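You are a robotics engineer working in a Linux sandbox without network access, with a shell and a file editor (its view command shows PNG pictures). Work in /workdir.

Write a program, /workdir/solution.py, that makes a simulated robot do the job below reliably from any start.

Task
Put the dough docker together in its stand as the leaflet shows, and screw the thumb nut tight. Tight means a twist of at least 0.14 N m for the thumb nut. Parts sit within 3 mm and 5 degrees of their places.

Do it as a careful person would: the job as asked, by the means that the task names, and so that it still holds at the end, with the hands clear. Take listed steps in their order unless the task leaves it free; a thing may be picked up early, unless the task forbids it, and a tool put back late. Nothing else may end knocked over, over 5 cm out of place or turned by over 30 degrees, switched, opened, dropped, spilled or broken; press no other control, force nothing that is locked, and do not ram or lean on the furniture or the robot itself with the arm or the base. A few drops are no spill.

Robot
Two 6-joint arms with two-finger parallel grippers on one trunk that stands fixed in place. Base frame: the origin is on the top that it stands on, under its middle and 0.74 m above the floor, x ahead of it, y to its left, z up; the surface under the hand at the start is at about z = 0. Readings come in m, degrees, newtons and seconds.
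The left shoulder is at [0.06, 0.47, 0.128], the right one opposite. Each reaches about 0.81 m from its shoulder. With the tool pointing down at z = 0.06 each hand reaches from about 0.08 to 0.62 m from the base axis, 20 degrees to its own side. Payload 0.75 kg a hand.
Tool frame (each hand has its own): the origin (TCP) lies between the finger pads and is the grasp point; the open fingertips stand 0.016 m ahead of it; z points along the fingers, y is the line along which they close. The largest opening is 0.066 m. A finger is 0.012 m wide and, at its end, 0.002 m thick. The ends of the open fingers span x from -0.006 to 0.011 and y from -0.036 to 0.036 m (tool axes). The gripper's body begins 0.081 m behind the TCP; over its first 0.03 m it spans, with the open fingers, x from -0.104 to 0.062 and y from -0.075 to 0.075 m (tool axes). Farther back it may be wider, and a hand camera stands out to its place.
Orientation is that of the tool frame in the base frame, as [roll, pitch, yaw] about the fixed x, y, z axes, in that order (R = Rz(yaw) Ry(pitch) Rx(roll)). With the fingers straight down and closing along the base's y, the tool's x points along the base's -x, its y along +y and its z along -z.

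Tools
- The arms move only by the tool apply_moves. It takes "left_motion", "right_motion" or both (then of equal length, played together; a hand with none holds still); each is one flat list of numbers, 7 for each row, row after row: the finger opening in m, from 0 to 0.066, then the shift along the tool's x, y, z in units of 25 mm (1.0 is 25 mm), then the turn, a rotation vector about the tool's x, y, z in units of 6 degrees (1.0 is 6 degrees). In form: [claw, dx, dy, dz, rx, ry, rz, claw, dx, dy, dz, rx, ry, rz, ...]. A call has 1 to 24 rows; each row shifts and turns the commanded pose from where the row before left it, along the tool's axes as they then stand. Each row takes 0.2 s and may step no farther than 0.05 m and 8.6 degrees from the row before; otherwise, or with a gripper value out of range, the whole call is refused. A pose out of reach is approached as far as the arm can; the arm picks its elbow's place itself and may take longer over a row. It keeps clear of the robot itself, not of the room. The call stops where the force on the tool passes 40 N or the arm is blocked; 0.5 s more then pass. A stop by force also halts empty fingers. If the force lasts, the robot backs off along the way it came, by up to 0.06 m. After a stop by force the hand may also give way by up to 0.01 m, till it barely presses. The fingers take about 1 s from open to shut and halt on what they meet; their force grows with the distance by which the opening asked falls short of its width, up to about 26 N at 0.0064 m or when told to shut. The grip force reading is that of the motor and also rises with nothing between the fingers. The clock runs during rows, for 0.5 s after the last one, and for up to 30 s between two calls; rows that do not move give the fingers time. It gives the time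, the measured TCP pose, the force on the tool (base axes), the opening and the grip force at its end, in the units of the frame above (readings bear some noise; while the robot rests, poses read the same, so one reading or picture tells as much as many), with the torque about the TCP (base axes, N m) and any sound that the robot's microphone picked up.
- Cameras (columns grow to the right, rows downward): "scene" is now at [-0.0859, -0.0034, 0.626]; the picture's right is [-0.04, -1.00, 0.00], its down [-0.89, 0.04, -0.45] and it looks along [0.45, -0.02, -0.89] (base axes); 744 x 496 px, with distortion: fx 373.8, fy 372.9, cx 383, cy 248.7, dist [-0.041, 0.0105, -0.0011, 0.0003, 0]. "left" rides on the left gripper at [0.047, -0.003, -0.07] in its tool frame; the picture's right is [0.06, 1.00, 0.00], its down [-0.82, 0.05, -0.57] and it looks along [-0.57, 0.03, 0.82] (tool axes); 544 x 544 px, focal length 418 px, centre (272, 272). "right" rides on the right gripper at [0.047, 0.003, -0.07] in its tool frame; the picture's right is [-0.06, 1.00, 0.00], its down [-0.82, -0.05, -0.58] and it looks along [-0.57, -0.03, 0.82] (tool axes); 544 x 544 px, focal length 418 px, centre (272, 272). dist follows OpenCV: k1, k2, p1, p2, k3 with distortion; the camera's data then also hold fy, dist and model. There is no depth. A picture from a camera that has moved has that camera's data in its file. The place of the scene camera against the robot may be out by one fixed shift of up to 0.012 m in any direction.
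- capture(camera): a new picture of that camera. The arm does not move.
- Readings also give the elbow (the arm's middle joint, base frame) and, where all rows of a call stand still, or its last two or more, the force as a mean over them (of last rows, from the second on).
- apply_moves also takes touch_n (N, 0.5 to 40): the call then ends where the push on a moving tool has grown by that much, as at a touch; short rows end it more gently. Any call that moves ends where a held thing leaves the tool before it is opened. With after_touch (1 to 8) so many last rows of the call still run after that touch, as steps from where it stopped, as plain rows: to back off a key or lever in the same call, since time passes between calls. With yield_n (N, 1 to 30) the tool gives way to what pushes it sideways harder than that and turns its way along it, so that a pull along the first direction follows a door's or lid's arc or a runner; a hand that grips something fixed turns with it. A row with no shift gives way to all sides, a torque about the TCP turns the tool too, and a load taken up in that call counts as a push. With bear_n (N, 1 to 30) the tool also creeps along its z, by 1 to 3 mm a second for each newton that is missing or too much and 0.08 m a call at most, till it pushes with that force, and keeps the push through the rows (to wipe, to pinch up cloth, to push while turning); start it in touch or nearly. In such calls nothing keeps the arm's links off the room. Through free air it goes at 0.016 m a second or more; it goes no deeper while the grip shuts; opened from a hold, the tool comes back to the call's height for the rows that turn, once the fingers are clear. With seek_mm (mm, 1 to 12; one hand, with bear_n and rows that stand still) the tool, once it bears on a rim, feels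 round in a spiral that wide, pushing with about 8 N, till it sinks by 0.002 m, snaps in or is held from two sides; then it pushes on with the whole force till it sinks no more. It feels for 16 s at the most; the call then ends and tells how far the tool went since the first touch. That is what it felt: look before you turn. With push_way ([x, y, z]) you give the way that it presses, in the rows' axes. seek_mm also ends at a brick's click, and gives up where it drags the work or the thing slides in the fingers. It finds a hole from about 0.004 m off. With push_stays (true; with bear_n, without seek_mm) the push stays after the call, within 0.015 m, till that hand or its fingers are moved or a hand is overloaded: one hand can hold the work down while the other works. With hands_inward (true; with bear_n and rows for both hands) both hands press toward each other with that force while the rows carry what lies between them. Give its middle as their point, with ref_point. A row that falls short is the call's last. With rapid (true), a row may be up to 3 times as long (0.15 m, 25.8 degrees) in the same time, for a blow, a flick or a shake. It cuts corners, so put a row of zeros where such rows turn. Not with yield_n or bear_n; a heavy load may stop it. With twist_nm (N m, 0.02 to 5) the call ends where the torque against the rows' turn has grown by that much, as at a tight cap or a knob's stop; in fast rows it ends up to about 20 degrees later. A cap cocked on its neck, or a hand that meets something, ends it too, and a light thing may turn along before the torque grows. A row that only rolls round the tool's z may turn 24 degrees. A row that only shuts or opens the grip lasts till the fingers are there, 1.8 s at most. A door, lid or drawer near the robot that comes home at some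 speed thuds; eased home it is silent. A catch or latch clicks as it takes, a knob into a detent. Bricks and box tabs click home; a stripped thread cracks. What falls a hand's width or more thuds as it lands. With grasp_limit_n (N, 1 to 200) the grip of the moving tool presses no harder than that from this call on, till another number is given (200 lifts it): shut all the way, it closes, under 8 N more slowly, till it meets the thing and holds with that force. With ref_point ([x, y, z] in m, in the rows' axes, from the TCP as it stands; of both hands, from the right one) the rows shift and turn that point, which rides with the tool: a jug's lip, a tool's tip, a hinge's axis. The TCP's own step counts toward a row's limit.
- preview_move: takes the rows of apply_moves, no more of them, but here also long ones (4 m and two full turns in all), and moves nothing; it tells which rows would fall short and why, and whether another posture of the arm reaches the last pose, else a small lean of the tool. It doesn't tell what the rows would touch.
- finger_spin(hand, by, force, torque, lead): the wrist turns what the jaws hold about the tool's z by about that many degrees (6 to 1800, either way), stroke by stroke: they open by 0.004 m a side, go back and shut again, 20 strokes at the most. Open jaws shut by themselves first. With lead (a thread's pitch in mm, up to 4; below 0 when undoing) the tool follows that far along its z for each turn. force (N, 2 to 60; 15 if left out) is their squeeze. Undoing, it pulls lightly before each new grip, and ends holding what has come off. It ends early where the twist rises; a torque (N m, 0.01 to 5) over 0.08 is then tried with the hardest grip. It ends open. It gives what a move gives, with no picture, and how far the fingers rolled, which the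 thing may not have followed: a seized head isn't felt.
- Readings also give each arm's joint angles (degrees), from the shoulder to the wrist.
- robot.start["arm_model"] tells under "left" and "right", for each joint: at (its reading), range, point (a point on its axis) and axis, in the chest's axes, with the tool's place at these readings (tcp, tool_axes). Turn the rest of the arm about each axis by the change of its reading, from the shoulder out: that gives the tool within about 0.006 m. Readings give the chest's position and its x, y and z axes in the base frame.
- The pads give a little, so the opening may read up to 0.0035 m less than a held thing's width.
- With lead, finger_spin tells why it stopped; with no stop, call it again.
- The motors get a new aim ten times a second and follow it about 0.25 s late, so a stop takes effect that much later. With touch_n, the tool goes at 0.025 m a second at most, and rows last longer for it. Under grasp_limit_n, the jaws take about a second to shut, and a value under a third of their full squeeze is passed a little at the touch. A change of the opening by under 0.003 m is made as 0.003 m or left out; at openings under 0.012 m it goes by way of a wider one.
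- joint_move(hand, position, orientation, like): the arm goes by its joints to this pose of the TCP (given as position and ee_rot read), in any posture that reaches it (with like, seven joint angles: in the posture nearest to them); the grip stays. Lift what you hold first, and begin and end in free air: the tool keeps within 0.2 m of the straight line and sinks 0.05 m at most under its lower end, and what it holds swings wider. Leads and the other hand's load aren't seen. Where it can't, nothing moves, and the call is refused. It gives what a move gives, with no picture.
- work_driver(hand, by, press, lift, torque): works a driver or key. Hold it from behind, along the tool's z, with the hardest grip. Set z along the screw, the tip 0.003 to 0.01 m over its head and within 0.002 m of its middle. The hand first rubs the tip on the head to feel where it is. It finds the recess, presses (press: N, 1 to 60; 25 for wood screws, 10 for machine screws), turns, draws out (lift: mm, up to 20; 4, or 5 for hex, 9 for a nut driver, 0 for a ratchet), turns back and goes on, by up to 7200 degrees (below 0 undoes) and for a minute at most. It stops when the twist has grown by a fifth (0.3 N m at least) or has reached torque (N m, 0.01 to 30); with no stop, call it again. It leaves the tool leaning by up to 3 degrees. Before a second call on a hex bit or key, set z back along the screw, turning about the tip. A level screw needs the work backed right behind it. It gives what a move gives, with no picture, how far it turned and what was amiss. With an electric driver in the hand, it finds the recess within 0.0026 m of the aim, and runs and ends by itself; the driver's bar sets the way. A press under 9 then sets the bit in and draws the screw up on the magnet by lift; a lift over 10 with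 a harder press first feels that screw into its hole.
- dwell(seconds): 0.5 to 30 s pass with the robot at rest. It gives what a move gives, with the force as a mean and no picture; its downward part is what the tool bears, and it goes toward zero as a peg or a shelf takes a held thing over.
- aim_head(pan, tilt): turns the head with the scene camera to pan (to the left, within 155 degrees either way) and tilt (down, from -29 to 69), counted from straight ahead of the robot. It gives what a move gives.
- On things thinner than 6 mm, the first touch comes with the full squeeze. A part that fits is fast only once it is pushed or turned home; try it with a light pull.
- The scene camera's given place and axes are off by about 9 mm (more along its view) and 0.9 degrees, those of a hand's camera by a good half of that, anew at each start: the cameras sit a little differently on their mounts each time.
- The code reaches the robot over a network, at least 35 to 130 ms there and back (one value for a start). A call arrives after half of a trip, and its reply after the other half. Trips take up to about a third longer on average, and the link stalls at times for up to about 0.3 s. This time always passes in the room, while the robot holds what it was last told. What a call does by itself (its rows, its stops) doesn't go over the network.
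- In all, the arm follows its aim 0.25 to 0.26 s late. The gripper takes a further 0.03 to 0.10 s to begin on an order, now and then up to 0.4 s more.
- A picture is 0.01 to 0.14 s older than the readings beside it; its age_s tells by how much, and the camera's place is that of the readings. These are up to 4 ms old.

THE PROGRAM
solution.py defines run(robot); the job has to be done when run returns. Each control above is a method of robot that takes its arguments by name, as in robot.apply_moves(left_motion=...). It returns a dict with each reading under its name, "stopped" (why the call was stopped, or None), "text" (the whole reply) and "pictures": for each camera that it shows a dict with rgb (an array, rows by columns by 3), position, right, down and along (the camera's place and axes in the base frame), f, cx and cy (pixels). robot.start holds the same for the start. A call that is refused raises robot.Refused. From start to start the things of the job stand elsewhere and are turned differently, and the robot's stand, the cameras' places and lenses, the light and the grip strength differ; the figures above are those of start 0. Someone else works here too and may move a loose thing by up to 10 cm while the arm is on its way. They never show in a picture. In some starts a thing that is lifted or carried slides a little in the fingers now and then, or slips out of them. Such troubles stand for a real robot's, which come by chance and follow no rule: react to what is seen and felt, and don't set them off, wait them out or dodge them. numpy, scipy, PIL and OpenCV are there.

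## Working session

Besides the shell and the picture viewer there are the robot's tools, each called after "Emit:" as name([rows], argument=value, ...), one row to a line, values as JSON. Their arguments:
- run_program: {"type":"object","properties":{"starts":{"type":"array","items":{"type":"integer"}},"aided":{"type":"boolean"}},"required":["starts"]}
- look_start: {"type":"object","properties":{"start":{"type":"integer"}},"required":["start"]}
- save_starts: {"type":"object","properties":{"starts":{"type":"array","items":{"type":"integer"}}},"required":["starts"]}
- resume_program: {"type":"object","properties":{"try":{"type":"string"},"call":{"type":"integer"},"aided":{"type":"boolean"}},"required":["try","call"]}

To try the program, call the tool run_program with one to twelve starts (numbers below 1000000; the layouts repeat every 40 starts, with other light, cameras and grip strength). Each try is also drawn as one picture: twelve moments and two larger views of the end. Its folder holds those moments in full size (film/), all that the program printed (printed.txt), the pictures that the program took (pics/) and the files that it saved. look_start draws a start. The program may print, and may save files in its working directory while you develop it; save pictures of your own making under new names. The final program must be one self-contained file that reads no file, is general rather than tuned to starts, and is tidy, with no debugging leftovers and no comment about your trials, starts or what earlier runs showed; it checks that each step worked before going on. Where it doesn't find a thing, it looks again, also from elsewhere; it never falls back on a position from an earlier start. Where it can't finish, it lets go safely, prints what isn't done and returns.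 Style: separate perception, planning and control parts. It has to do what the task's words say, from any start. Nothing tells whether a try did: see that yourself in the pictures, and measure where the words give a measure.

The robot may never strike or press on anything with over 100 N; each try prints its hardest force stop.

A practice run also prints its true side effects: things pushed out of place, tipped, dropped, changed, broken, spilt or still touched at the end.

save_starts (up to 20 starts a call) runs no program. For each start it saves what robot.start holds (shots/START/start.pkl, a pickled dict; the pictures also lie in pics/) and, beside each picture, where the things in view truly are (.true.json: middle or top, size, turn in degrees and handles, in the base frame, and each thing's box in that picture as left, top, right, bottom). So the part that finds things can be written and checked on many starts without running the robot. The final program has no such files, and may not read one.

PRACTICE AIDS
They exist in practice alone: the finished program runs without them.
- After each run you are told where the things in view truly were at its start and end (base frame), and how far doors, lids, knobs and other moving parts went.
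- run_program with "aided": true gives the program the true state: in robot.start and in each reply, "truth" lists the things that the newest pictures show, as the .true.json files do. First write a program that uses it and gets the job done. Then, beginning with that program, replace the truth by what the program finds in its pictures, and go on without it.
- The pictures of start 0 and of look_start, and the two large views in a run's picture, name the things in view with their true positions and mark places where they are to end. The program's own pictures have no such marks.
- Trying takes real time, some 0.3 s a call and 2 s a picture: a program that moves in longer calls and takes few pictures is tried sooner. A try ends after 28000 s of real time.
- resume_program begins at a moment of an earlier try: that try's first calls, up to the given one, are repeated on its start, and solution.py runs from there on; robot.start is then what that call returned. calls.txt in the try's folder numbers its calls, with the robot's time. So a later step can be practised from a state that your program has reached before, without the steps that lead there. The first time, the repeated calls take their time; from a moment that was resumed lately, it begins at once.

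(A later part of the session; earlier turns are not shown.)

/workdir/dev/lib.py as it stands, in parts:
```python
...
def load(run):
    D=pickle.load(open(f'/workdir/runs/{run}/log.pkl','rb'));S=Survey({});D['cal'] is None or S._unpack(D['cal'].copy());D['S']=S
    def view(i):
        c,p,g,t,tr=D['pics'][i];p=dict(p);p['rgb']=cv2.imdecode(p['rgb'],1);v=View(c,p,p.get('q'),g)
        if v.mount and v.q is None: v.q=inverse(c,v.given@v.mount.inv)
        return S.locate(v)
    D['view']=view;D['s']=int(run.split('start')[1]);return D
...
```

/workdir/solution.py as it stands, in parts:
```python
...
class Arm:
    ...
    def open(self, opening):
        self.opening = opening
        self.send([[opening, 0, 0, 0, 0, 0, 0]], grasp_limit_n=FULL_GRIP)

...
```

View /tmp/ends037.png

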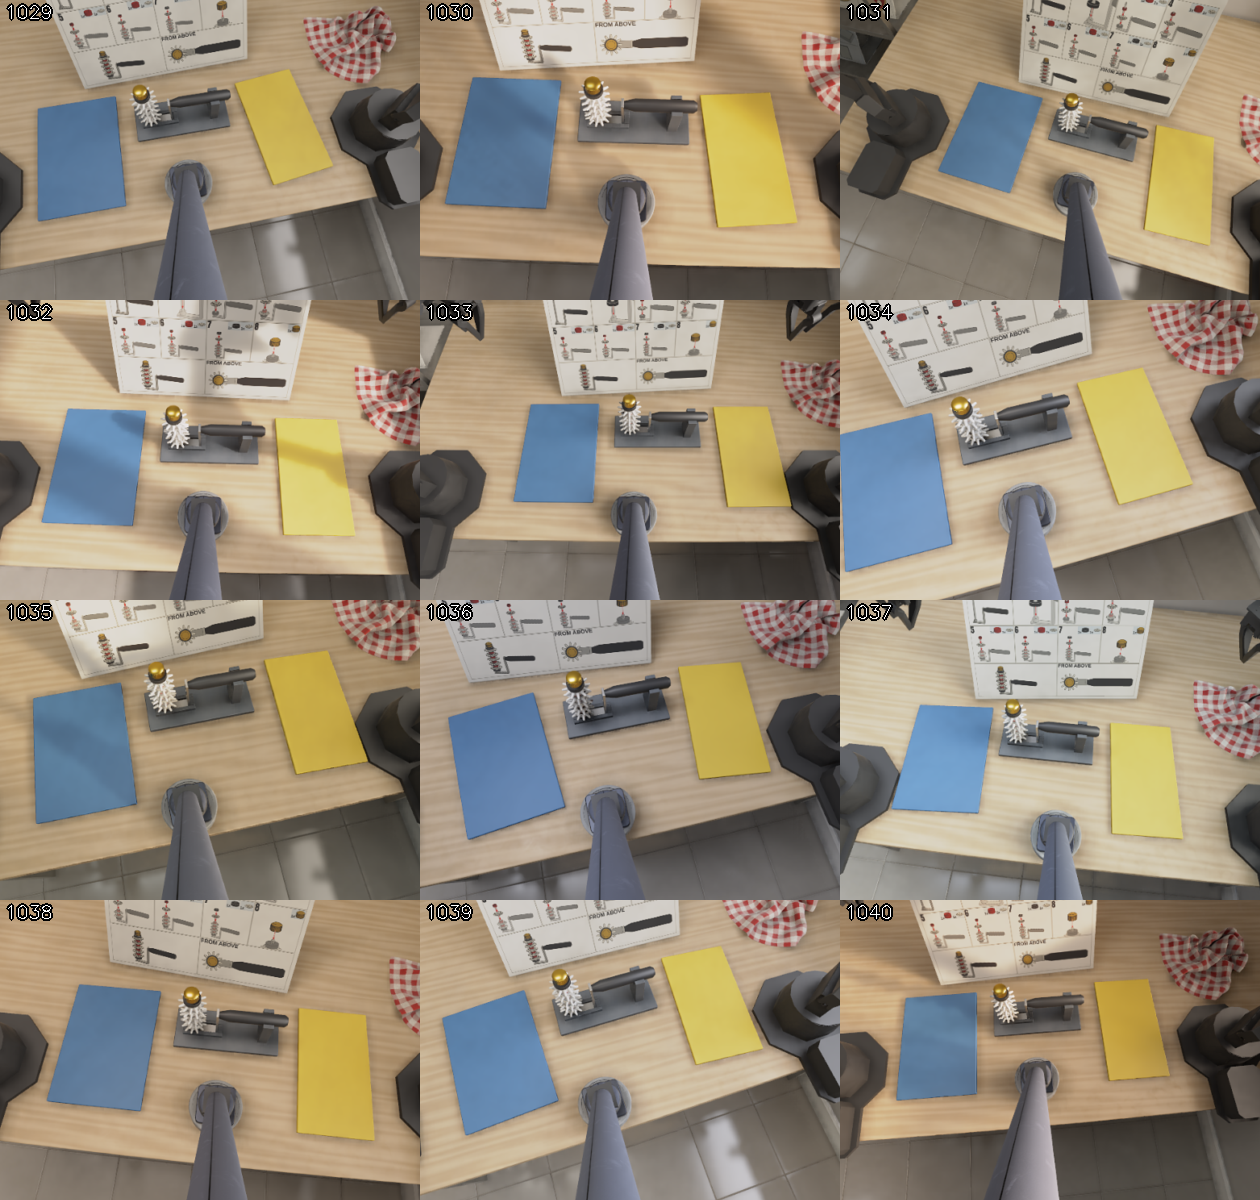

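```bash
cd /workdir; python3 - <<'EOF'
import json,numpy as np
end={1029:((.116,.237),(.109,-.244)),1030:((.125,.242),(.104,-.231)),1031:((.1,.243),(.108,-.243)),1032:((.117,.24),(.106,-.24)),
1033:((.167,.19),(.157,-.291)),1034:((.117,.24),(.107,-.24)),1035:((.166,.191),(.157,-.294)),1036:((.157,.189),(.154,-.283)),
1037:((.162,.273),(.158,-.188)),1038:((.116,.241),(.105,-.237)),1039:((.168,.191),(.153,-.286)),1040:((.117,.24),(.121,-.246))}
for s,e in end.items():
    T=json.load(open(f'shots/{s%40}/pics/000_scene.true.json'))['things']
    out=[]
    for n,p in zip(('blue','yellow'),e):
        t=[t for t in T if n in t['name']]
        out.append(round(1e3*float(np.linalg.norm(np.array(t[0]['centre'][:2])-p)),1) if t else None)
    print(s,out)
EOF
cmp solution.py runs/037_start1029/solution.py && echo "final file = tested file"
```

```text
1029 [3.2, None]
1030 [None, 0.0]
1031 [1.0, None]
1032 [None, 1.0]
1033 [0.0, None]
1034 [0.0, None]
1035 [1.4, None]
1036 [None, 2.2]
1037 [None, 2.8]
1038 [1.4, None]
1039 [None, 1.0]
1040 [0.0, None]
final file = tested file
```

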